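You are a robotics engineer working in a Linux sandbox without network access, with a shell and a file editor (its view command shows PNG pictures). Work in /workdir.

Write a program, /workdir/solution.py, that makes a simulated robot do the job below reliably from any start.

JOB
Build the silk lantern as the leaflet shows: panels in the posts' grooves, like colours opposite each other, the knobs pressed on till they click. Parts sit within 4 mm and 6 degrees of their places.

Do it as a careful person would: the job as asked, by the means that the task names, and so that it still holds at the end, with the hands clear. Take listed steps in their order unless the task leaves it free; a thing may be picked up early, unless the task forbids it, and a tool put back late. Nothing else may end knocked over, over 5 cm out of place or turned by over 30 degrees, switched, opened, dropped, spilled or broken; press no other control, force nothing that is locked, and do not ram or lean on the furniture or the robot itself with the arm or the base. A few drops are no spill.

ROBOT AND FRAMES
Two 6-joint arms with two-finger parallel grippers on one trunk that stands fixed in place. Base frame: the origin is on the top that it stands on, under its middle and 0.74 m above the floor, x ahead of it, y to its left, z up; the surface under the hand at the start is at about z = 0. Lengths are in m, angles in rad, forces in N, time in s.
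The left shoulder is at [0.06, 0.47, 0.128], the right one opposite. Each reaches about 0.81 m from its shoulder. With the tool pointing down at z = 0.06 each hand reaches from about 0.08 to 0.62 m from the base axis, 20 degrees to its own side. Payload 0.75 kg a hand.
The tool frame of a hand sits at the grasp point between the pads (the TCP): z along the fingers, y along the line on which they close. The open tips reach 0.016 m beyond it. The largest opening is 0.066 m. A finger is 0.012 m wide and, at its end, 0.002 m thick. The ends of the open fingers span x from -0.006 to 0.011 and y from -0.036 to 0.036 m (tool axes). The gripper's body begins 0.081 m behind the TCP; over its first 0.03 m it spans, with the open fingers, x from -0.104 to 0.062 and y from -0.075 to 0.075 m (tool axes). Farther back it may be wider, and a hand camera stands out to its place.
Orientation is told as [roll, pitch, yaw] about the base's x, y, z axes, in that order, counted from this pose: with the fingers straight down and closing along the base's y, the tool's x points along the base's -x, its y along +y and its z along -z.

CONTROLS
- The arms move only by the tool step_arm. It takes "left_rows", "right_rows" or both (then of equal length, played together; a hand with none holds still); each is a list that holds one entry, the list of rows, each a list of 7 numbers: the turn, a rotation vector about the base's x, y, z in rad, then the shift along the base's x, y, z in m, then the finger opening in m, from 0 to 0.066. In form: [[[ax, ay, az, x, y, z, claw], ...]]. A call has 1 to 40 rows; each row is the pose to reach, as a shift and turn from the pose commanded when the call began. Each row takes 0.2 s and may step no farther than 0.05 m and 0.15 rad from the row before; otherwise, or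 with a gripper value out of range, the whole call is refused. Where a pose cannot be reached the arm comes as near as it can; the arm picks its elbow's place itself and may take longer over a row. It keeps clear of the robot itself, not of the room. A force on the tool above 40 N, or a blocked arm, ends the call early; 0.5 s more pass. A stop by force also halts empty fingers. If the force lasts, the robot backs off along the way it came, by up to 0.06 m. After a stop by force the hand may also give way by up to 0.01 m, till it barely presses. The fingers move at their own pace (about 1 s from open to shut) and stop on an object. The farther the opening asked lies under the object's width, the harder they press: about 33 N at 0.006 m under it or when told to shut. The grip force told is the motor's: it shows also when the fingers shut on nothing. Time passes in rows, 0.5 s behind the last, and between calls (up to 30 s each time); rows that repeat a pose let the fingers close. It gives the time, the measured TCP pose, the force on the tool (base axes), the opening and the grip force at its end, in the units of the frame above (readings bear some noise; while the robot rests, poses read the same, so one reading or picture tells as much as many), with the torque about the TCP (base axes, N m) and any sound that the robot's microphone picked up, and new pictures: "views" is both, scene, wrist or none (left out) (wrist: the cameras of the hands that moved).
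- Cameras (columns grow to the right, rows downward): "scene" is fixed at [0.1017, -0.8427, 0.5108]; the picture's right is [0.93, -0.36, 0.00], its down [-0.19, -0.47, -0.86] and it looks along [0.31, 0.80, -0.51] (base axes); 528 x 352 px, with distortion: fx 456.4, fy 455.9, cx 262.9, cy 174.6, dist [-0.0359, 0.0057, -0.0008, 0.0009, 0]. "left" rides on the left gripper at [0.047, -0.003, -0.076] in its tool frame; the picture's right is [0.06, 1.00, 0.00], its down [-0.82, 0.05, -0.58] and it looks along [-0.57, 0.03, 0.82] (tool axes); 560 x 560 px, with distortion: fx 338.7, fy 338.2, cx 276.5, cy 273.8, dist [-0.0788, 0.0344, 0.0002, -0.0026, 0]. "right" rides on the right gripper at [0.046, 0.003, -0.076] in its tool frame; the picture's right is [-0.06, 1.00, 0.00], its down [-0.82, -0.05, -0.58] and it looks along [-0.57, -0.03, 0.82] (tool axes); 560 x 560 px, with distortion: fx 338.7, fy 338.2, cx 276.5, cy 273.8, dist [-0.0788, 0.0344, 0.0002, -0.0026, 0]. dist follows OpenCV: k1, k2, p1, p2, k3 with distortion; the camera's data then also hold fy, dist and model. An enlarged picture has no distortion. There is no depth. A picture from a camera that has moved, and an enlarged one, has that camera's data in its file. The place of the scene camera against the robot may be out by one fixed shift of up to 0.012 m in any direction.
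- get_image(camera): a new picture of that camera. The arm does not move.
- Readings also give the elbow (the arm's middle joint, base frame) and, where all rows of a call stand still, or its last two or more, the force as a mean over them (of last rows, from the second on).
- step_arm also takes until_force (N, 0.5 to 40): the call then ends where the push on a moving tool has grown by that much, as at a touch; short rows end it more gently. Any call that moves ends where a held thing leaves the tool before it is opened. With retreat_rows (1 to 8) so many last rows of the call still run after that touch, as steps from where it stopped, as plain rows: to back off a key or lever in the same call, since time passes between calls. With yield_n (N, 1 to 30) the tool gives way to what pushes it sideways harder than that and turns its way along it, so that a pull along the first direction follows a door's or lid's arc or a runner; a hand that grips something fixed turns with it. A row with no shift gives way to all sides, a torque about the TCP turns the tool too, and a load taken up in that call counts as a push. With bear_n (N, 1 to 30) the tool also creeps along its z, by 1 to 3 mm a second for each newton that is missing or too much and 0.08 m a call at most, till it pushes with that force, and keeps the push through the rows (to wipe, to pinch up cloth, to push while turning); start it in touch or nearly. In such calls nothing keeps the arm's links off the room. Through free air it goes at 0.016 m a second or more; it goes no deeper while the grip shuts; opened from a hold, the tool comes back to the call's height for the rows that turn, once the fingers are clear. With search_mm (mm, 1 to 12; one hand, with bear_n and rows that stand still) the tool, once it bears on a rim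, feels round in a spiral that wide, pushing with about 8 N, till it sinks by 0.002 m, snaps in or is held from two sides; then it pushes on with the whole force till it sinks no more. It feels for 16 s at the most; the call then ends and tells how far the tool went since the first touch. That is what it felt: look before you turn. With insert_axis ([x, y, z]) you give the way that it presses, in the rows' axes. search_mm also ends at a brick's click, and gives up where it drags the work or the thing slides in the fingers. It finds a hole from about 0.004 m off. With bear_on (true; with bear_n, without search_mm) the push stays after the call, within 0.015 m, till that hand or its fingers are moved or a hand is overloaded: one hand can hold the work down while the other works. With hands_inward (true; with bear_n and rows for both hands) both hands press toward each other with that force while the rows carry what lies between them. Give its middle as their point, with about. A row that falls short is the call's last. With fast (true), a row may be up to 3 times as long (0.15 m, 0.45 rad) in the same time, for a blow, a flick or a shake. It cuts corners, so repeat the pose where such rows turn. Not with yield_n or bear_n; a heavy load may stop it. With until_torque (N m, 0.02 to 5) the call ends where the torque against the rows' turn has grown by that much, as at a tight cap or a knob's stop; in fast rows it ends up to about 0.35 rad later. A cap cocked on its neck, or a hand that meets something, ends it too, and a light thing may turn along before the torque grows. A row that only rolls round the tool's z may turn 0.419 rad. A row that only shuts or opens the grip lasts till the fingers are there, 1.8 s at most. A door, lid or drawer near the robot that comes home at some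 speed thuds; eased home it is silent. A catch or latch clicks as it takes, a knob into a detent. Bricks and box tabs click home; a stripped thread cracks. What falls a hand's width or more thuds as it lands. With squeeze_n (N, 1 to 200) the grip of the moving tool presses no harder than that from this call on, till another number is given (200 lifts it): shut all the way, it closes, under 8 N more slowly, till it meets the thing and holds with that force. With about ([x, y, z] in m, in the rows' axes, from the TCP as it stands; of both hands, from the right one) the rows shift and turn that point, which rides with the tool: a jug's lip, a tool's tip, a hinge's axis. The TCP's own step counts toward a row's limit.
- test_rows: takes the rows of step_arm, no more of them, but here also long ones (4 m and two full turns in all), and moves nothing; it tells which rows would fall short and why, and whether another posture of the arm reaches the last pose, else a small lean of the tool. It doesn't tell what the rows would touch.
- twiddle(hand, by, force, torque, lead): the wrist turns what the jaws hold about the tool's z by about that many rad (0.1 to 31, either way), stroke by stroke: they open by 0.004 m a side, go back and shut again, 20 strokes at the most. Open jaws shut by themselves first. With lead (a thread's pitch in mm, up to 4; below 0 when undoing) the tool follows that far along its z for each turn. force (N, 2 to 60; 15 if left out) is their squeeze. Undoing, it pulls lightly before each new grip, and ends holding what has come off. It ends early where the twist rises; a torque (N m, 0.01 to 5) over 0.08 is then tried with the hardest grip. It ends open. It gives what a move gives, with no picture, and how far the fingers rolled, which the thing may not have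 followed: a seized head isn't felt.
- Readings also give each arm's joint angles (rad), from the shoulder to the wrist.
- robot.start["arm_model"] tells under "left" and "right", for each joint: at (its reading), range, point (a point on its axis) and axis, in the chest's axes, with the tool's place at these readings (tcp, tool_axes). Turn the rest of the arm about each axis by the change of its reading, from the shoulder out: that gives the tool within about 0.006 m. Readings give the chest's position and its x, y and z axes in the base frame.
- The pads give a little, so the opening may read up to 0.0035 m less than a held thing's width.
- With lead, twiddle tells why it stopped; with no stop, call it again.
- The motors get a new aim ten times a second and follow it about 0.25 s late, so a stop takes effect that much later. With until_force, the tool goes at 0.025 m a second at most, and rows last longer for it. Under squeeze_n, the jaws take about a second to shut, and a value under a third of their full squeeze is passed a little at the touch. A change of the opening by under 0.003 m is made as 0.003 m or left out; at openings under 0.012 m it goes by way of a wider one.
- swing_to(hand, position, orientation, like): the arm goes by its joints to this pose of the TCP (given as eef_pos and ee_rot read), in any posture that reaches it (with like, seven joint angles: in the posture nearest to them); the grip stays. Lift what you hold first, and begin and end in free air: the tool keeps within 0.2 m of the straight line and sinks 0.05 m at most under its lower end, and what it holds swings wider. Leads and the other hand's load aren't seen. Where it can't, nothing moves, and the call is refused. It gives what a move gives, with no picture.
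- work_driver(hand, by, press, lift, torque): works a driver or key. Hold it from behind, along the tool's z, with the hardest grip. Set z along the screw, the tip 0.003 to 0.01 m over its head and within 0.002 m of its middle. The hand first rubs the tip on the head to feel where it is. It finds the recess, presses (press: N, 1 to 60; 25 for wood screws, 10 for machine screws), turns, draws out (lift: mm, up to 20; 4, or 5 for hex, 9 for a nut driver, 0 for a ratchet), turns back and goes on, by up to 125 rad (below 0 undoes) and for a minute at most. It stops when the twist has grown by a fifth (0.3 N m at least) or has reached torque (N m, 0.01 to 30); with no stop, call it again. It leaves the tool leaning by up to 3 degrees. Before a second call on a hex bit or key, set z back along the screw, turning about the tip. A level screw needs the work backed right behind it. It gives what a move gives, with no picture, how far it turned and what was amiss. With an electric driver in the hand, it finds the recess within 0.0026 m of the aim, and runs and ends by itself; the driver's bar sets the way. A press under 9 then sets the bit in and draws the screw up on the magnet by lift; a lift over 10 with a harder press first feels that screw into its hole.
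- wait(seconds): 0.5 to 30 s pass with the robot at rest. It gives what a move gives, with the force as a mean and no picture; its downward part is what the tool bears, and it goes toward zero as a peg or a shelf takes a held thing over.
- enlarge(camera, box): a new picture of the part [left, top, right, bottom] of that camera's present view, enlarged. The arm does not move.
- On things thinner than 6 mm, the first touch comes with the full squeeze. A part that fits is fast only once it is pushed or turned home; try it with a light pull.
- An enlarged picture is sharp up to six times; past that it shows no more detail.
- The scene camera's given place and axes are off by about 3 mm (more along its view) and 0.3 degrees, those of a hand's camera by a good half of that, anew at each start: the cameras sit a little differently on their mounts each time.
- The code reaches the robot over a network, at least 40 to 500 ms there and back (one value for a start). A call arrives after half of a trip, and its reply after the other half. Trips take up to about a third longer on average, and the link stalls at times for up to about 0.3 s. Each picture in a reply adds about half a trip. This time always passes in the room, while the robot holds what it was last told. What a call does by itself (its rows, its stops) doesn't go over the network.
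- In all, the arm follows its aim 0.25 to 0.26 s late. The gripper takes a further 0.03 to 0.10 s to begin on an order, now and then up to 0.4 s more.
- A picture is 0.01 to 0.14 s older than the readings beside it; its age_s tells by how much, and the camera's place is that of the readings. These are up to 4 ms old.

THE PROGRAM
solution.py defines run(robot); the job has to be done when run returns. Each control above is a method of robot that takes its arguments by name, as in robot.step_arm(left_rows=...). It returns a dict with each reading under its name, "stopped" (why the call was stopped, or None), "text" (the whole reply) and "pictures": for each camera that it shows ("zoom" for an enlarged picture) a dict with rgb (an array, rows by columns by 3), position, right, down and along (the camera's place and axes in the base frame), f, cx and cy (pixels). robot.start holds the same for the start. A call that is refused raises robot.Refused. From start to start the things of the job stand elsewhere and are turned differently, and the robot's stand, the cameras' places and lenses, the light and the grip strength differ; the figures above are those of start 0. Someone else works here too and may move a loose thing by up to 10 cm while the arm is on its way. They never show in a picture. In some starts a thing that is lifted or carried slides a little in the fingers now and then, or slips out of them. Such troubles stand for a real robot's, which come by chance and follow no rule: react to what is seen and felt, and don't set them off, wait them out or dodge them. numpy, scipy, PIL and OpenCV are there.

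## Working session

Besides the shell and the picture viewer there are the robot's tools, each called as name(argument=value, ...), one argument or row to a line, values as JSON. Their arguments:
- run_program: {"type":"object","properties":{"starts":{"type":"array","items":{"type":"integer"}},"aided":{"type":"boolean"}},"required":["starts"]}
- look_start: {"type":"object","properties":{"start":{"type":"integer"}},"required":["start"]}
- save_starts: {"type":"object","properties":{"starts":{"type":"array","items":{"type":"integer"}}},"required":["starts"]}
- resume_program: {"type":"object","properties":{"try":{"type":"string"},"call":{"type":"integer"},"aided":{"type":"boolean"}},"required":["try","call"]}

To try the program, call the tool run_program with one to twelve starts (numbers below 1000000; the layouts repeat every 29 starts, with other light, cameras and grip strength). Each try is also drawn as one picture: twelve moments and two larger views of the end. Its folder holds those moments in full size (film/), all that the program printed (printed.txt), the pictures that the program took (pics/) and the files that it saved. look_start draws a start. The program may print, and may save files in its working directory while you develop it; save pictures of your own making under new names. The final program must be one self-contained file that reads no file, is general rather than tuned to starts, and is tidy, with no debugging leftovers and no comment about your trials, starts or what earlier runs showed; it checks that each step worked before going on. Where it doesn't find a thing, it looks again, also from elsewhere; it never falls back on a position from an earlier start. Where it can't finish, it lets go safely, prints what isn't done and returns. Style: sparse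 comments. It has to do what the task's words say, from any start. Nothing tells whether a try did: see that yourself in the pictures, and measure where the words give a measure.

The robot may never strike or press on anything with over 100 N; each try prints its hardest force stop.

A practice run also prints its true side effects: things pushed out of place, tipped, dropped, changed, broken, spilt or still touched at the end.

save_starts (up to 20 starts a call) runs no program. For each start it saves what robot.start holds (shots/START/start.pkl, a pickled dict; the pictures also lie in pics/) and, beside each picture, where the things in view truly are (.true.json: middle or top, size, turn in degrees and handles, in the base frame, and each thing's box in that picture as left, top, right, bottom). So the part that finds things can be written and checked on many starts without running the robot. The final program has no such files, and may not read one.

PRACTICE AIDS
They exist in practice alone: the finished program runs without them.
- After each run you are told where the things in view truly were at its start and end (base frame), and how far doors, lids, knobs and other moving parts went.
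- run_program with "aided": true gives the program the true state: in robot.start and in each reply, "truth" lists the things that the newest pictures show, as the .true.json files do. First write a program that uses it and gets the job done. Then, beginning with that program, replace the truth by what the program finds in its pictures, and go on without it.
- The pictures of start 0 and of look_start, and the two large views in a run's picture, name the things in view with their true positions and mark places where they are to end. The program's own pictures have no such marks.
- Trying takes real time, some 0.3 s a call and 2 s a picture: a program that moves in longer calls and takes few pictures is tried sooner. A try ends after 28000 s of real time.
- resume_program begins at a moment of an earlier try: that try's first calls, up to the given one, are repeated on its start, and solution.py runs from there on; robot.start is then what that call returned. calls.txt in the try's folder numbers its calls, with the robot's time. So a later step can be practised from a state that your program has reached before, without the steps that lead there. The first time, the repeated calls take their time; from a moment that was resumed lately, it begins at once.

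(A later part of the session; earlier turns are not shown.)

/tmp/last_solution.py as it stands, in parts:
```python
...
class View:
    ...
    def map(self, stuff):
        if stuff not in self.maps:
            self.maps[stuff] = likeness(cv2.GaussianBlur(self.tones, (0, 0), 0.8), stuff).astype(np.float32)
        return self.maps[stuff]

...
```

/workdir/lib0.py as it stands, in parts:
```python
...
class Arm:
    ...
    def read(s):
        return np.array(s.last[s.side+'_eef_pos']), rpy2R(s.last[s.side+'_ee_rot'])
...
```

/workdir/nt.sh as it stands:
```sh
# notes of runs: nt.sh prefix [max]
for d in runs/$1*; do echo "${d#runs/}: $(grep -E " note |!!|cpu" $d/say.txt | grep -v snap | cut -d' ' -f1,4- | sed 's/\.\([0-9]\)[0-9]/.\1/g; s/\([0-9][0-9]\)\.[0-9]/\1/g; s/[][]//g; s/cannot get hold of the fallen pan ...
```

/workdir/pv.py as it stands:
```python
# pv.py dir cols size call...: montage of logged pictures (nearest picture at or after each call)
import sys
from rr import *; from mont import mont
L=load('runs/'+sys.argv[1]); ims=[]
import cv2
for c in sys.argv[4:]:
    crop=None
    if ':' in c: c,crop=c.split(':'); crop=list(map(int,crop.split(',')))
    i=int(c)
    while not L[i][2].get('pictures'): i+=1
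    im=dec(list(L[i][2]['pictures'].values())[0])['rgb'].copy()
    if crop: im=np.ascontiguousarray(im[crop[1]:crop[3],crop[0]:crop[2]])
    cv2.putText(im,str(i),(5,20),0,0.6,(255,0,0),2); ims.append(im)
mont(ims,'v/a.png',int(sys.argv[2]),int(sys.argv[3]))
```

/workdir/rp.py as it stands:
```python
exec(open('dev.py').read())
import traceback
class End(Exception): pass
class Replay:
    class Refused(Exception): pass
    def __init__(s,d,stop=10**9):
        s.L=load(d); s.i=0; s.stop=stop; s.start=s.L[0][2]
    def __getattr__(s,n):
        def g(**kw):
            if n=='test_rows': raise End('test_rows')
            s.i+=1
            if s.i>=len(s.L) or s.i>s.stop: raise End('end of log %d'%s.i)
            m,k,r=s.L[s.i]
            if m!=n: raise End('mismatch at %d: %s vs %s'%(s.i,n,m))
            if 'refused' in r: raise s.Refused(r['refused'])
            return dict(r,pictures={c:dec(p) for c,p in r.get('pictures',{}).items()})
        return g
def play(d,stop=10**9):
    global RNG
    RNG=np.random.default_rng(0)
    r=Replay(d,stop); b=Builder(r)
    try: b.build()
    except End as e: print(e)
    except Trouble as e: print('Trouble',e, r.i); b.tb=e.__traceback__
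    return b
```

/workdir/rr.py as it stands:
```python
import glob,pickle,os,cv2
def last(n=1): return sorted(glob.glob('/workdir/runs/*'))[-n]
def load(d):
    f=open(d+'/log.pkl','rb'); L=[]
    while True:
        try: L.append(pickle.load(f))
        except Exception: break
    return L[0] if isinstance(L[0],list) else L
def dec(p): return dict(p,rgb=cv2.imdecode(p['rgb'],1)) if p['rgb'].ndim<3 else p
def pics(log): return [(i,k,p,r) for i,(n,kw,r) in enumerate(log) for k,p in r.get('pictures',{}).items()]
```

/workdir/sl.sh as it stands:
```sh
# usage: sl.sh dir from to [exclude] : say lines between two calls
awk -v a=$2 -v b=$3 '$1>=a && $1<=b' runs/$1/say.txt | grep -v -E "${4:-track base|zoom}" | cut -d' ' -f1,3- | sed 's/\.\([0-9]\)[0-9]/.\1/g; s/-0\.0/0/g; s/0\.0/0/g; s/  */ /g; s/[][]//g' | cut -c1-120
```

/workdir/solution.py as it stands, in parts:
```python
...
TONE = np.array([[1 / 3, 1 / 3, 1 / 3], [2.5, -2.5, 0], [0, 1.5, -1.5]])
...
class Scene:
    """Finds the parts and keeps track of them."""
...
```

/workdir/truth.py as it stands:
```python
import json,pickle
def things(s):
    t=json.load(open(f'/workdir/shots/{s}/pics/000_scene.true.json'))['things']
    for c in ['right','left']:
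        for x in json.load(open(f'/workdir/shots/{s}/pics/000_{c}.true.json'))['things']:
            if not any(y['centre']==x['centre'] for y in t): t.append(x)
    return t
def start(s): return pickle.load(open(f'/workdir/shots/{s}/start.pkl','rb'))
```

run_program(
  starts=[106,107,108,109,110],
)

```text
start 106: the program ran to its end; ended at 1021 s after 280 calls; force stops 0; side effects: none; picture: runs/045_start106/film.png
truly, at the start (base frame, m): lantern base middle [0.303, -0.207, 0.015], turned 19.0 degrees; battery candle middle [0.275, -0.38, 0.033], turned -91.0 degrees; grooved post middle [0.465, -0.346, 0.088], turned -87.0 degrees; grooved post middle [0.468, -0.406, 0.088], turned 3.0 degrees; grooved post middle [0.528, -0.403, 0.088], turned -87.0 degrees; grooved post middle [0.525, -0.343, 0.088], turned -177.0 degrees; pink silk panel middle [0.484, 0.073, 0.065], turned -2.0 degrees; teal silk panel middle [0.482, 0.031, 0.065], turned -2.0 degrees; pink silk panel middle [0.479, -0.065, 0.065], turned -2.0 degrees; teal silk panel middle [0.481, -0.015, 0.065], turned -2.0 degrees; lantern frame middle [0.199, 0.051, 0.006], turned 136.0 degrees; brass knob middle [0.403, -0.436, 0.013], turned -76.0 degrees; brass knob middle [0.34, -0.408, 0.013], turned -132.0 degrees; brass knob middle [0.343, -0.356, 0.013], turned 112.0 degrees; brass knob middle [0.531, -0.141, 0.013], turned -50.0 degrees; stepped block middle [0.365, 0.55, 0.027], turned -90.0 degrees
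truly, at the end (base frame, m): lantern base middle [0.303, -0.207, 0.015], turned 19.0 degrees; battery candle middle [0.132, -0.083, 0.019], turned -11.0 degrees; grooved post middle [0.465, -0.346, 0.088], turned -87.0 degrees; grooved post middle [0.468, -0.406, 0.088], turned 3.0 degrees; grooved post middle [0.528, -0.403, 0.088], turned -87.0 degrees; grooved post middle [0.525, -0.343, 0.088], turned -177.0 degrees; pink silk panel middle [0.484, 0.073, 0.065], turned -2.0 degrees; teal silk panel middle [0.482, 0.031, 0.065], turned -2.0 degrees; pink silk panel middle [0.479, -0.065, 0.065], turned -2.0 degrees; teal silk panel middle [0.481, -0.015, 0.065], turned -2.0 degrees; lantern frame middle [0.199, 0.051, 0.006], turned 136.0 degrees; brass knob middle [0.403, -0.436, 0.013], turned -76.0 degrees; brass knob middle [0.34, -0.408, 0.013], turned -132.0 degrees; brass knob middle [0.343, -0.356, 0.013], turned 112.0 degrees; brass knob middle [0.531, -0.141, 0.013], turned -50.0 degrees; leaf collar middle [0.26, 0.435, 0.011], turned -60.0 degrees
Setback: the candle slipped out of the hand
Setback: the candle is not in its place
Setback: the candle is not in its place
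Setback: the candle is not in its place
Setback: the candle is not in its place
Setback: the candle is not in its place
Setback: the candle is not in its place
Setback: the candle is not in its place
Stopped: gave up after too many setbacks. Not in place: candle, post, post, post, post, panel, panel, panel, panel, frame, knob, knob, knob, knob.

start 107: the program ran to its end; ended at 1381 s after 707 calls; force stops 0; side effects: none; picture: runs/045_start107/film.png
truly, at the start (base frame, m): lantern base middle [0.247, -0.167, 0.015], turned -86.0 degrees; battery candle middle [0.086, -0.268, 0.033], turned -127.0 degrees; grooved post middle [0.412, -0.439, 0.088], turned -101.0 degrees; grooved post middle [0.401, -0.498, 0.088], turned -11.0 degrees; grooved post middle [0.459, -0.509, 0.088], turned -101.0 degrees; grooved post middle [0.471, -0.45, 0.088], turned 169.0 degrees; pink silk panel middle [0.425, 0.122, 0.065], turned -1.0 degrees; teal silk panel middle [0.425, 0.08, 0.065], turned -1.0 degrees; pink silk panel middle [0.423, -0.016, 0.065], turned -1.0 degrees; teal silk panel middle [0.424, 0.034, 0.065], turned -1.0 degrees; lantern frame middle [0.247, 0.03, 0.006], turned 104.0 degrees; brass knob middle [0.318, -0.331, 0.013], turned -72.0 degrees; brass knob middle [0.379, -0.13, 0.013], turned -48.0 degrees; brass knob middle [0.22, -0.501, 0.013], turned 8.0 degrees; brass knob middle [0.296, -0.376, 0.013], turned -118.0 degrees; panel holder middle [0.424, 0.055, 0.014], turned -91.0 degrees
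truly, at the end (base frame, m): lantern base middle [0.242, -0.223, 0.015], turned -86.0 degrees; grooved post middle [0.192, -0.281, 0.088], turned 4.0 degrees; grooved post middle [0.3, -0.273, 0.088], turned 94.0 degrees; grooved post middle [0.185, -0.173, 0.088], turned -86.0 degrees; grooved post middle [0.292, -0.165, 0.088], turned -175.0 degrees; pink silk panel middle [0.297, -0.219, 0.087], turned -86.0 degrees; teal silk panel middle [0.238, -0.169, 0.087], turned -176.0 degrees; pink silk panel middle [0.188, -0.226, 0.087], turned 94.0 degrees; teal silk panel middle [0.246, -0.277, 0.087], turned -176.0 degrees; lantern frame middle [0.242, -0.223, 0.151], turned 4.0 degrees; brass knob middle [0.192, -0.281, 0.17], turned 24.0 degrees; brass knob middle [0.292, -0.165, 0.17], turned -26.0 degrees; brass knob middle [0.185, -0.173, 0.17], turned 71.0 degrees; brass knob middle [0.3, -0.273, 0.17], turned -83.0 degrees; seed head middle [0.25, 0.345, 0.016], turned 90.0 degrees; post holder middle [0.435, -0.474, 0.014], turned -100.0 degrees
Setback: the candle slipped out of the hand
Setback: the base is not in its place
Setback: the frame slipped out of the hand

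start 108: the program ran to its end; ended at 229 s after 97 calls; force stops 0; side effects: lantern candle on the floor; picture: runs/045_start108/film.png
truly, at the start (base frame, m): lantern base middle [0.211, -0.227, 0.015], turned 90.0 degrees; battery candle middle [0.518, -0.509, 0.033], turned 90.0 degrees; grooved post middle [0.413, -0.372, 0.088], turned -90.0 degrees; grooved post middle [0.413, -0.432, 0.088], turned 0.0 degrees; grooved post middle [0.473, -0.432, 0.088], turned -90.0 degrees; grooved post middle [0.473, -0.372, 0.088], turned 180.0 degrees; pink silk panel middle [0.486, 0.138, 0.065], turned -24.0 degrees; teal silk panel middle [0.469, 0.1, 0.065], turned -24.0 degrees; pink silk panel middle [0.429, 0.012, 0.065], turned -24.0 degrees; teal silk panel middle [0.45, 0.058, 0.065], turned -24.0 degrees; lantern frame middle [0.145, -0.031, 0.006], turned -161.0 degrees; brass knob middle [0.324, -0.268, 0.013], turned 154.0 degrees; brass knob middle [0.444, -0.222, 0.013], turned 136.0 degrees; brass knob middle [0.499, -0.205, 0.013], turned 103.0 degrees; brass knob middle [0.241, -0.358, 0.013], turned 96.0 degrees; stepped block middle [0.365, 0.55, 0.027], turned -90.0 degrees
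truly, at the end (base frame, m): lantern base middle [0.211, -0.227, 0.015], turned 90.0 degrees; grooved post middle [0.413, -0.372, 0.088], turned -90.0 degrees; grooved post middle [0.413, -0.432, 0.088], turned 0.0 degrees; grooved post middle [0.473, -0.432, 0.088], turned -90.0 degrees; grooved post middle [0.473, -0.372, 0.088], turned 180.0 degrees; pink silk panel middle [0.486, 0.138, 0.065], turned -24.0 degrees; teal silk panel middle [0.469, 0.1, 0.065], turned -24.0 degrees; pink silk panel middle [0.429, 0.012, 0.065], turned -24.0 degrees; teal silk panel middle [0.45, 0.058, 0.065], turned -24.0 degrees; lantern frame middle [0.145, -0.031, 0.006], turned -161.0 degrees; brass knob middle [0.324, -0.268, 0.013], turned 154.0 degrees; brass knob middle [0.444, -0.222, 0.013], turned 136.0 degrees; brass knob middle [0.499, -0.205, 0.013], turned 103.0 degrees; brass knob middle [0.241, -0.358, 0.013], turned 96.0 degrees; leaf collar middle [0.26, 0.435, 0.011], turned -60.0 degrees; stepped block middle [0.365, 0.55, 0.027], turned -90.0 degrees
Setback: the candle slipped out of the hand
Stopped: cannot find the candle. Not in place: candle, post, post, post, post, panel, panel, panel, panel, frame, knob, knob, knob, knob.

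start 109: the program ran to its end; ended at 3346 s after 1347 calls; force stops 0; side effects: none; picture: runs/045_start109/film.png
truly, at the start (base frame, m): lantern base middle [0.179, -0.192, 0.015], turned -179.0 degrees; battery candle middle [0.482, -0.26, 0.033], turned -18.0 degrees; grooved post middle [0.319, -0.408, 0.088], turned -80.0 degrees; grooved post middle [0.33, -0.467, 0.088], turned 10.0 degrees; grooved post middle [0.389, -0.457, 0.088], turned -80.0 degrees; grooved post middle [0.378, -0.398, 0.088], turned -170.0 degrees; pink silk panel middle [0.452, 0.118, 0.065], turned 10.0 degrees; teal silk panel middle [0.46, 0.077, 0.065], turned 10.0 degrees; pink silk panel middle [0.477, -0.018, 0.065], turned 10.0 degrees; teal silk panel middle [0.468, 0.032, 0.065], turned 10.0 degrees; lantern frame middle [0.295, 0.025, 0.006], turned 100.0 degrees; brass knob middle [0.247, -0.348, 0.013], turned -127.0 degrees; brass knob middle [0.445, -0.14, 0.013], turned -143.0 degrees; brass knob middle [0.475, -0.459, 0.013], turned 124.0 degrees; brass knob middle [0.313, -0.238, 0.013], turned -114.0 degrees; stepped block middle [0.365, 0.55, 0.027], turned -90.0 degrees
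truly, at the end (base frame, m): lantern base middle [0.18, -0.191, 0.015], turned -179.0 degrees; grooved post middle [0.127, -0.247, 0.088], turned 1.0 degrees; grooved post middle [0.235, -0.244, 0.088], turned 91.0 degrees; grooved post middle [0.233, -0.136, 0.088], turned -179.0 degrees; grooved post middle [0.124, -0.138, 0.088], turned -89.0 degrees; pink silk panel middle [0.234, -0.19, 0.087], turned -89.0 degrees; teal silk panel middle [0.179, -0.137, 0.087], turned 1.0 degrees; pink silk panel middle [0.126, -0.192, 0.087], turned -89.0 degrees; teal silk panel middle [0.182, -0.246, 0.087], turned -179.0 degrees; lantern frame middle [0.18, -0.191, 0.151], turned 92.0 degrees; brass knob middle [0.235, -0.245, 0.17], turned -82.0 degrees; brass knob middle [0.124, -0.138, 0.17], turned -112.0 degrees; brass knob middle [0.228, -0.181, 0.168], turned -103.0 degrees; brass knob middle [0.127, -0.247, 0.17], turned -38.0 degrees; leaf collar middle [0.26, 0.435, 0.011], turned -60.0 degrees; post holder middle [0.353, -0.433, 0.014], turned -80.0 degrees
Setback: the candle slipped out of the hand
Setback: the candle is not in its place
Setback: cannot stand the candle up
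Setback: cannot stand the candle up
Setback: cannot stand the candle up
Setback: cannot stand the candle up
Setback: the post slipped out of the hand
Setback: the post slipped out of the hand
Setback: cannot tell how the panel sits in the hand
Setback: cannot tell how the panel sits in the hand
Setback: the frame slipped out of the hand
Setback: the knob slipped out of the hand
Setback: the knob was missed
Setback: the knob was missed
Setback: the knob was missed
Setback: the knob was missed
Setback: the knob was missed
Setback: the knob was missed
Setback: the knob was missed
Setback: the knob was missed
Setback: the knob was missed
Setback: the knob is not in its place
Stopped: gave up after too many setbacks. Not in place: knob.

start 110: the program ran to its end; ended at 372 s after 80 calls; force stops 0; side effects: none; picture: runs/045_start110/film.png
truly, at the start (base frame, m): lantern base middle [0.394, -0.187, 0.015], turned -57.0 degrees; battery candle middle [0.346, -0.35, 0.033], turned 82.0 degrees; grooved post middle [0.452, -0.359, 0.088], turned -127.0 degrees; grooved post middle [0.416, -0.407, 0.088], turned -37.0 degrees; grooved post middle [0.464, -0.443, 0.088], turned -127.0 degrees; grooved post middle [0.5, -0.395, 0.088], turned 143.0 degrees; pink silk panel middle [0.471, 0.154, 0.065], turned -2.0 degrees; teal silk panel middle [0.47, 0.113, 0.065], turned -2.0 degrees; pink silk panel middle [0.466, 0.017, 0.065], turned -2.0 degrees; teal silk panel middle [0.468, 0.067, 0.065], turned -2.0 degrees; lantern frame middle [0.17, -0.049, 0.006], turned -26.0 degrees; brass knob middle [0.232, -0.248, 0.013], turned -66.0 degrees; brass knob middle [0.173, -0.246, 0.013], turned -79.0 degrees; brass knob middle [0.425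, -0.513, 0.013], turned 46.0 degrees; brass knob middle [0.221, -0.512, 0.013], turned -108.0 degrees; panel holder middle [0.469, 0.088, 0.014], turned -92.0 degrees
truly, at the end (base frame, m): lantern base middle [0.367, -0.208, 0.015], turned -57.0 degrees; battery candle middle [0.466, -0.264, 0.019], turned -92.0 degrees; grooved post middle [0.452, -0.361, 0.088], turned -127.0 degrees; grooved post middle [0.416, -0.407, 0.088], turned -37.0 degrees; grooved post middle [0.464, -0.443, 0.088], turned -127.0 degrees; grooved post middle [0.5, -0.395, 0.088], turned 143.0 degrees; pink silk panel middle [0.471, 0.154, 0.065], turned -2.0 degrees; teal silk panel middle [0.47, 0.113, 0.065], turned -2.0 degrees; pink silk panel middle [0.466, 0.017, 0.065], turned -2.0 degrees; teal silk panel middle [0.468, 0.067, 0.065], turned -2.0 degrees; lantern frame middle [0.17, -0.049, 0.006], turned -26.0 degrees; brass knob middle [0.232, -0.248, 0.013], turned -66.0 degrees; brass knob middle [0.173, -0.246, 0.013], turned -79.0 degrees; brass knob middle [0.425, -0.513, 0.013], turned 46.0 degrees; brass knob middle [0.221, -0.512, 0.013], turned -108.0 degrees; stepped block middle [0.365, 0.55, 0.027], turned -90.0 degrees
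Setback: the candle slipped out of the hand
Setback: cannot stand the candle up
Setback: cannot stand the candle up
Setback: cannot stand the candle up
Setback: cannot stand the candle up
Setback: cannot stand the candle up
Setback: cannot stand the candle up
Setback: cannot stand the candle up
Stopped: gave up after too many setbacks. Not in place: candle, post, post, post, post, panel, panel, panel, panel, frame, knob, knob, knob, knob.
```

```bash
cd /workdir; ./nt.sh 045 34
```

```text
045_start106: 70 DROP candle right 301 -215 98|72 candle slip|89 found candle 1.4 301 -203 38 124|90 aside True candle right 0.1 -0.0 1.0 -0.0 -0.0|104 aside False candle right 0.1 -0.2 0.6 0.1 -0.7|106 candle is not in its place|119 found candle 1.3 142 -108 16 90|120 aside True candle right 0.1 -0.0 1.0 -0.0 -0.0|135 aside False candle right 0.1 -0.2 0.6 0.1 -0.7|139 candle is not in its place|152 found candle 1.1 142 -108 16 89|153 aside True candle right 0.1 -0.0 1.0 -0.0 -0.0|169 aside False candle right 0.1 -0.2 0.6 0.1 -0.7|171 candle is not in its place|184 found candle 1.1 145 -108 17 89|185 aside True candle right 0.1 -0.0 1.0 -0.0 -0.0|199 aside False candle right 0.1 -0.2 0.6 0.1 -0.7|203 candle is not in its place|214 found candle 1.1 148 -109 17 89|215 aside True candle right 0.1 -0.0 1.0 -0.0 -0.0|230 aside False candle right 0.1 -0.2 0.6 0.1 -0.7|232 candle is not in its place|245 found candle 1.3 126 -99 16 89|246 aside True candle right 0.1 -0.0 1.0 -0.0 -0.0|261 aside False candle right 0.1 -0.2 0.6 0.1 -0.7|263 candle is not in its place|277 found candle 1.2 126 -98 18 90|277 aside False candle right 0.1 -0.2 0.6 0.1 -0.7|279 candle is not in its place|280 663 463|
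045_start107: 49 DROP candle right 102 -250 72|51 candle slip|65 found candle 1.5 117 -251 30 0.0|75 base is not in its place|88 found base 1.6 238 -218 14 0.0|88 aside False candle right 0.1 -0.0 0.0 -0.0 -1.0|160 DROP post right 402 -422 121|538 DROP frame right 273 -57 177|539 thud |540 frame slip|553 found frame 1.3 270 -58 6.0 0.0|707 182 437|
045_start108: 44 DROP candle right 520 -470 191|45 thud, thud, thud |46 thud |46 candle slip|95 found candle 0.1 -3.9 -381 30 155|97 45 519|
045_start109: 45 DROP candle right 435 -234 69|47 candle slip|118 found candle 1.0 374 -250 23 104|119 aside True candle right 0.4 -0.2 0.8 -0.5 -0.0|123 candle is not in its place|136 found candle 1.6 374 -251 15 90|137 aside True candle right 0.4 -0.3 0.8 -0.5 -0.0|152 cannot stand candle up|154 aside True candle right 0.4 -0.3 0.8 -0.5 -0.0|169 cannot stand candle up|171 aside True candle right 0.4 -0.2 0.8 -0.5 -0.0|186 cannot stand candle up|188 aside True candle right 0.4 -0.2 0.8 -0.5 -0.0|203 cannot stand candle up|205 aside True candle right 0.4 -0.2 0.8 -0.5 -0.0|219 aside False candle right 0.3 -0.1 0.7 -0.2 -0.6|353 DROP post right 354 -304 120|355 post slip|368 found post 1.6 362 -195 9.9 90|368 aside False post right 0.1 -0.4 0.7 -0.0 -0.6|455 DROP post right 351 -285 125|457 post slip|471 found post 1.4 419 -210 10 90|472 aside True post right 0.4 -0.1 1.0 0.0 -0.0|487 aside False post right 0.1 -0.4 0.7 -0.0 -0.6|769 cannot tell how panel sits in hand|959 DROP frame right 192 -176 213|961 frame slip|972 found frame 1.6 193 -175 165 13|1068 DROP knob right 441 -402 54|1070 knob slip|1083 found knob 1.0 449 -461 11 0.0|1092 knob was missed|1105 found knob 1.0 448 -460 10 0.7|
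045_start110: 35 draw -27 -22 0.0|51 DROP candle right 368 -239 101|53 candle slip|66 found candle 1.0 475 -267 14 96|68 cannot stand candle up|80 553 335|
```

```bash
cd /workdir && ./sl.sh 045_start106 100 139 | head -60; rm -f v/a.png; python pv.py 045_start106 4 300 106 117 137 139
```

```text
100 track candle 0.3 226 0.8 31701
100 track candle 0.3 226 0.8 33671
100 track candle 0.4 225 0.8 33496
104 note aside False candle right 0.1 -0.2 0.6 0.1 -0.7
106 track candle 0.4 133 0.4 16703
106 track candle 0.4 133 0.5 16438
106 track candle 0.1 158 0.6 11212
106 note the candle is not in its place
115 track candle 0.6 0.9 0.5 48 47 55 0.7 0.9 0.7 2274 1947 2163
115 guess candle 0.1 1.4 0.3 143.4 -109.3 19.0 90.5
115 track candle 0.7 0.9 0.6 48 46 55 0.7 0.9 0.7 2298 1943 2032
115 guess candle 0.1 1.4 0.3 143.4 -109.3 19.0 89.4
115 track candle 0.2 0.2 0.5 65 59 60 0.7 0.7 0.8 2080 1471 1858
115 guess candle 0.1 0.6 0.6 143.6 -100.9 31.0 0
115 track candle 0.3 0.2 0.6 65 46 50 0.7 0.8 0.8 1983 1584 1643
115 guess candle 0 0.8 0.6 144.8 -103.7 33.1 6.8
115 note found candle 1.1 143.1 -108.5 17.8 90.5
119 track candle 0.7 0.9 0.7 0.8 80 86 47 49 0.8 0.9 0.7 0 5399 5050 2437 0
119 guess candle 0.1 1.6 0.4 143.4 -109.3 19.0 90.1
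119 track candle 0.8 0.9 0.7 0.8 77 83 48 48 0.8 0.9 0.7 0 5174 4879 2276 0
119 guess candle 0.1 1.6 0.4 143.4 -109.3 19.0 89.9
119 track candle 0.2 0.2 0.2 0.3 102 96 66 59 0.8 0.7 0.7 0 4695 4108 2083 0
119 guess candle 0.1 0.5 0.7 141.8 -103.0 31.0 0
119 track candle 0.4 0.1 0.3 0.3 96 89 57 59 0.9 0.8 0.7 0 4645 4300 2082 0
119 guess candle 0 0.6 0.7 143.9 -101.9 33.5 7.5
119 note found candle 1.3 142.8 -108.9 16.9 90.1
119 plan candle
120 note aside True candle right 0.1 0 1.0 0 0
122 track candle 0.6 129 0.8 11067
122 track candle 0.6 129 0.8 11277
122 track candle 0.6 129 0.8 11330
124 track candle 0.4 162 0.8 17725
124 track candle 0.4 162 0.8 17274
124 track candle 0.5 161 0.8 18356
128 grip candle 36.4 0.1 0.4 -0.2 0.8
131 track candle 0.3 200 0.8 26346
131 track candle 0.3 200 0.8 26653
131 track candle 0.3 200 0.8 26490
135 note aside False candle right 0.1 -0.2 0.6 0.1 -0.7
137 track candle 0.6 114 0.6 15668
137 track candle 0.6 114 0.6 15847
137 track candle 0.1 164 0.6 11916
139 track candle 0.5 206 0.2 17843
139 track candle 0.5 206 0.2 18469
139 track candle 0.5 206 0.2 18134
139 note the candle is not in its place
```

View /workdir/v/a.png

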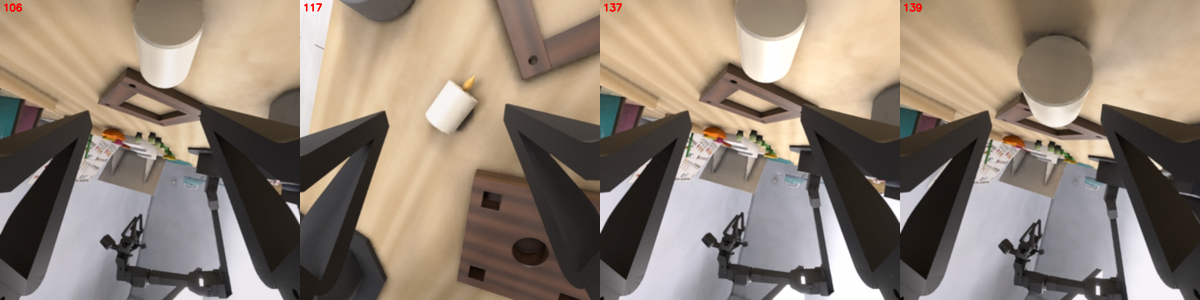

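```bash
cd /workdir && ./sl.sh 045_start109 1066 1400 'track|zoom|sight|stage|press' | grep -v guess | cut -c1-70 | head -64; ./sl.sh 045_start109 1083 1092 | head -24; rm -f v/a.png; python pv.py 045_start109 4 300 1080 1082 1085 1087
```

```text
1066 grip knob 20.5 0.5 0.5 1.0 1.9
1068 note DROP knob right 441.4 -402.8 54.6
1070 note the knob slipped out of the hand
1079 note found knob 1.2 451.0 -463.0 13.5 134.2
1083 note found knob 1.0 449.0 -461.0 11.4 0
1083 plan knob
1091 grip knob 24.4 0.9 0.3 0 1.3
1092 note the knob was missed
1101 note found knob 1.3 449.0 -460.9 6.7 10.5
1105 note found knob 1.0 448.8 -460.7 10.8 0.7
1105 plan knob
1112 grip knob 24.4 0.2 0.6 0.3 1.1
1113 note the knob was missed
1122 note found knob 1.3 445.2 -455.5 8.8 3.4
1126 note found knob 1.1 444.1 -455.7 9.6 5.6
1126 plan knob
1133 grip knob 20.5 0.5 0.9 0.3 1.4
1144 settled knob 0 0.1 -0.1 -0.1 0.9
1151 !! step_arm None snap 
1155 seated knob 1.7 -1.1 1.2 0 0.8 0.1 0.4
1155 plan knob
1162 grip knob 26.1 0.7 -0.1 1.4 -0.3
1163 note the knob was missed
1172 note found knob 1.1 441.5 -454.7 11.5 0
1176 note found knob 1.2 441.5 -454.0 9.8 5.4
1176 plan knob
1184 grip knob 26.1 0 0.6 0.4 0.9
1185 note the knob was missed
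1194 note found knob 1.1 446.4 -449.4 11.5 0
1198 note found knob 1.3 444.9 -447.4 7.7 7.4
1198 plan knob
1206 grip knob 26.1 0.7 0.6 0.7 0.3
1207 note the knob was missed
1216 note found knob 1.4 447.7 -444.8 6.6 7.2
1220 note found knob 1.1 448.5 -446.5 7.4 5.1
1220 plan knob
1227 grip knob 26.1 0.8 0.2 0.5 -0.2
1228 note the knob was missed
1237 note found knob 1.3 452.8 -443.1 9.6 6.8
1241 note found knob 1.2 452.5 -441.5 5.7 7.3
1241 plan knob
1248 grip knob 24.4 0.3 -0.4 -4.5 -0.7
1249 note the knob was missed
1258 note found knob 1.5 453.5 -439.4 4.4 9.8
1262 note found knob 1.3 453.5 -440.9 5.7 7.3
1262 plan knob
1269 grip knob 24.4 0.2 0.5 -1.5 0.2
1270 note the knob was missed
1279 note found knob 1.4 453.4 -440.4 5.7 7.2
1283 note found knob 1.2 453.3 -440.5 5.5 7.2
1283 plan knob
1291 grip knob 24.4 0.7 0.2 -2.5 0.1
1292 note the knob was missed
1301 note found knob 1.3 451.9 -440 5.2 7.2
1305 note found knob 1.1 451.8 -440.3 5.8 7.2
1305 plan knob
1312 grip knob 24.1 0.7 0.8 0.3 0.2
1322 settled knob 0 0 0 0 1.3
1346 seated knob 0.2 0 0 0 0.3 -0.6 0
1346 note the knob is not in its place
1347 cpu 938.1 601
1083 track knob 0.6 0.5 0.4 0.5 27 33 21 20 0.9 0.8 0.8 0.8 932 1080 506 422
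1083 guess knob 0.1 1.1 0.7 450.9 -462.2 11.5 0
1083 track knob 0.7 0.5 0.5 0.3 39 39 26 23 0.9 0.8 0.9 0.7 1174 974 461 453
1083 guess knob 0 1.1 0.6 449.5 -462.0 14.6 155.8
1083 track knob 0.6 0.5 0.5 0.4 41 37 25 22 1.0 0.9 0.9 0.8 796 1132 510 412
1083 guess knob 0 1.0 0.7 449.9 -461.1 12.9 171.3
1083 track knob 0.5 0.5 0.4 0.5 36 36 25 22 0.9 0.9 0.9 0.8 905 1152 548 408
1083 guess knob 0 1.0 0.7 449.2 -461.5 13.0 168.4
1083 note found knob 1.0 449.0 -461.0 11.4 0
1083 plan knob
1085 track knob 0.2 41 0.9 1873
1085 track knob 0.3 41 0.9 1915
1085 track knob 0.4 42 0.9 1943
1087 track knob 0.3 48 0.9 2962
1087 track knob 0.3 48 0.9 2909
1087 track knob 0.4 46 0.8 3037
1091 grip knob 24.4 0.9 0.3 0 1.3
1092 note the knob was missed
```

View /workdir/v/a.png

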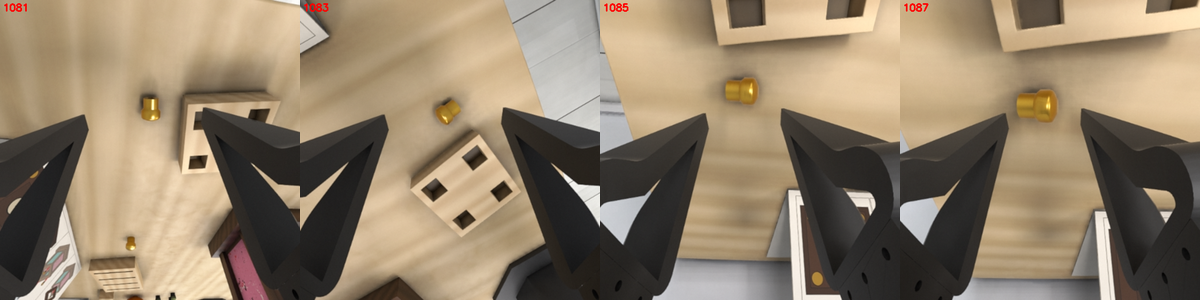

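```bash
cd /workdir && cat cap.py c3.py; ls cases | head -30; du -sh cases states
```

```text
# cap.py run : pickles the state at each recognise call
exec(open('rp.py').read().replace("exec(open('dev.py').read())","exec(open('dev.py').read()); _src=open(sys.argv[1]+'/solution.py').read(); exec(_src.split('import pickle as _pk')[0]); _st={}; exec(_src[_src.index('SCEN='):] if 'SCEN=' in _src else '')"))
d=sys.argv[1]; _r=Scene.recognise
def recognise(s,thing,homes,views,*a):
    r=s.robot; i=r.i
    for o in (s,s.left,s.right): o.robot=None
    keep=s.views; s.views=keep
    for v in views+s.views: v.maps={}
    st=RNG.bit_generator.state
    for v in views+s.views: v._t=v.tones; v.zero=(np.log(v.rgb[:1,:1]+np.float32(10))@TONE.T-v.tones[:1,:1]); v.tones=None
    T=[v.__dict__.pop('_t') for v in views+s.views]
    pickle.dump((s,thing,homes,views),open('cases/%s_%03d_%s.pkl'%(d[5:].replace('start',''),i,thing.name),'wb'))
    for v,t in zip(views+s.views,T): v.tones=t
    for o in (s,s.left,s.right): o.robot=r
    return _r(s,thing,homes,views,*a)
Scene.recognise=recognise
play(d)
exec(open('c1.py').read())
V='-v' in sys.argv
def say(*a):
    if V or a[0]=='note': print('  ',*[np.round(x,2) if not isinstance(x,str) else x for x in a]) if 'track' not in a[0] else 0
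for f in sorted(sum((glob.glob('cases/*%s*'%a) for a in sys.argv[1:]),[])):
    s,thing,homes,views=case(f); t=time.time()
    if thing.name=='panel' and f<'cases/029':
        for p in s.all('panel'): p.shape=s.shapes[PINK if p is thing or p is max(s.all('panel'),key=lambda p:p.pose()[1,3]) else TEAL]
    print(f[6:-4],len(views),end='\n' if V else ''); s.recognise(thing,homes,views)
028_31_055_candle.pkl
028_31_086_post.pkl
028_31_185_panel.pkl
028_31_195_panel.pkl
028_40_054_candle.pkl
028_40_062_candle.pkl
028_40_074_candle.pkl
028_40_083_candle.pkl
028_40_113_post.pkl
028_40_121_post.pkl
028_40_133_post.pkl
028_40_149_post.pkl
028_43_053_candle.pkl
028_43_084_post.pkl
028_43_182_panel.pkl
028_43_189_panel.pkl
028_43_201_panel.pkl
028_43_222_panel.pkl
744M	cases
1.4G	states
```

```bash
cd /workdir && cat c1.py | head -12; export OMP_NUM_THREADS=1; rm states/044_start10[25]_2[13]* states/044_start103_3[06]*; cat > cap.py <<'EOF'
# cap.py run [calls]: pickles the state at each recognise call (or those at these calls)
exec(open('rp.py').read().replace("exec(open('dev.py').read())","exec(open('dev.py').read()); _src=open(sys.argv[1]+'/solution.py').read(); exec(_src.split('import pickle as _pk')[0]); _st={}; exec(_src[_src.index('SCEN='):] if 'SCEN=' in _src else '')"))
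d=sys.argv[1]; _r=Scene.recognise; want=list(map(int,sys.argv[2:])); say=lambda *a:None; print=lambda *a:None
def recognise(s,thing,homes,views,*a):
    r=s.robot; i=r.i
    if not want or i in want:
        for o in (s,s.left,s.right): o.robot=None
        keep=s.views; s.views=[]; vs=list({id(v):v for v in views+[s.left.view,s.right.view]}.values())
        for v in vs: v.maps={}; v._t=v.tones; v.zero=(np.log(v.rgb[:1,:1]+np.float32(10))@TONE.T-v.tones[:1,:1]); v.tones=None
        T=[v.__dict__.pop('_t') for v in vs]
        pickle.dump((s,thing,homes,views),open('cases/%s_%04d_%s.pkl'%(d[5:].replace('start',''),i,thing.name),'wb'))
        for v,t in zip(vs,T): v.tones=t
        for o in (s,s.left,s.right): o.robot=r
        s.views=keep
    return _r(s,thing,homes,views,*a)
Scene.recognise=recognise
play(d,max(want)+1 if want else 10**9)
EOF
grep -h "note found" runs/045_start109/say.txt runs/045_start110/say.txt | cut -d' ' -f1,5- | head -18 | tr '\n' '|'
(python cap.py runs/045_start106 85 89 115 119; python cap.py runs/045_start110; python cap.py runs/044_start100; python cap.py runs/044_start101 219 223 349 353 393 398 554 558; python cap.py runs/045_start107 61 65) & (timeout 560 python cap.py runs/045_start109 54 55 56 57 58 59 60 61 62 114 118 364 368 467 471 968 972 1079 1083 1101 1105 1172 1176) ; wait; ls cases | grep -v ^028 | tr '\n' ' '
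```

```text
exec(open('dev.py').read())
import time,types
def case(f):
    s,thing,homes,views=pickle.load(open(f,'rb'))
    for v in views+s.views:
        v.tones=np.float32(np.log(v.rgb+np.float32(10))@TONE.T-v.zero); v.grid=np.stack(np.meshgrid(*(np.arange(2,n,4) for n in v.size)),-1)
    if 'back' in s.world.keep_out and len(s.world.keep_out['back'][0].cloud)>60 and s.world.keep_out['back'][0].stuff[0]==WAX:
        s.leaflet=Node(s.world,'leaflet',None,s.world.keep_out.pop('back')[1],shape=leaflet_shape())
    return s,thing,homes,views
if __name__=='__main__' and sys.argv[0]=='c1.py':
  for f in sorted(sum((glob.glob('cases/*%s*'%a) for a in sys.argv[1:]),[])):
    s,thing,homes,views=case(f); t=time.time()
56 candle 0.83 [377.27 -250.95 36.69] 21.06|60 candle 0.49 [377.20 -251.33 31.00] 0.00|64 candle 0.39 [377.00 -250.78 31.00] 0.00|72 candle 0.40 [379.14 -252.52 31.00] 0.00|76 candle 0.57 [379.34 -251.39 29.64] 155.50|80 candle 0.37 [378.93 -250.75 31.00] 0.00|94 candle 0.38 [378.12 -251.98 31.00] 0.00|113 candle 0.41 [381.27 -251.75 31.00] 0.00|118 candle 1.01 [374.91 -250.92 23.05] 104.57|132 candle 1.07 [375.21 -250.92 21.98] 103.54|136 candle 1.65 [374.22 -251.73 15.03] 90.26|364 post 1.62 [362.30 -195.22 9.99] 90.00|368 post 1.69 [362.04 -195.50 9.98] 90.00|467 post 1.52 [419.72 -209.12 9.99] 90.00|471 post 1.49 [419.76 -210.08 10.00] 90.00|968 frame 1.44 [193.50 -175.13 165.68] 13.61|972 frame 1.66 [193.52 -175.02 165.55] 13.67|1079 knob 1.24 [451.00 -463.05 13.52] 134.23|
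Still running in the background as job /tmp/bash_jobs.1000/cd06876089c4 (pid 27069).
```

```bash
cd /workdir; cat /tmp/bash_jobs.1000/cd06876089c4/rc 2>/dev/null; pgrep -af cap.py; ls cases | grep -v ^028 | tr '\n' ' '
```

```text
044_100_0224_panel.pkl 044_100_0228_panel.pkl 044_100_0279_panel.pkl 044_100_0283_panel.pkl 044_100_0334_panel.pkl 044_100_0340_panel.pkl 045_106_0085_candle.pkl 045_106_0089_candle.pkl 045_106_0115_candle.pkl 045_106_0119_candle.pkl 045_109_0056_candle.pkl 045_109_0060_candle.pkl 045_109_0118_candle.pkl 045_110_0062_candle.pkl 045_110_0066_candle.pkl 
```

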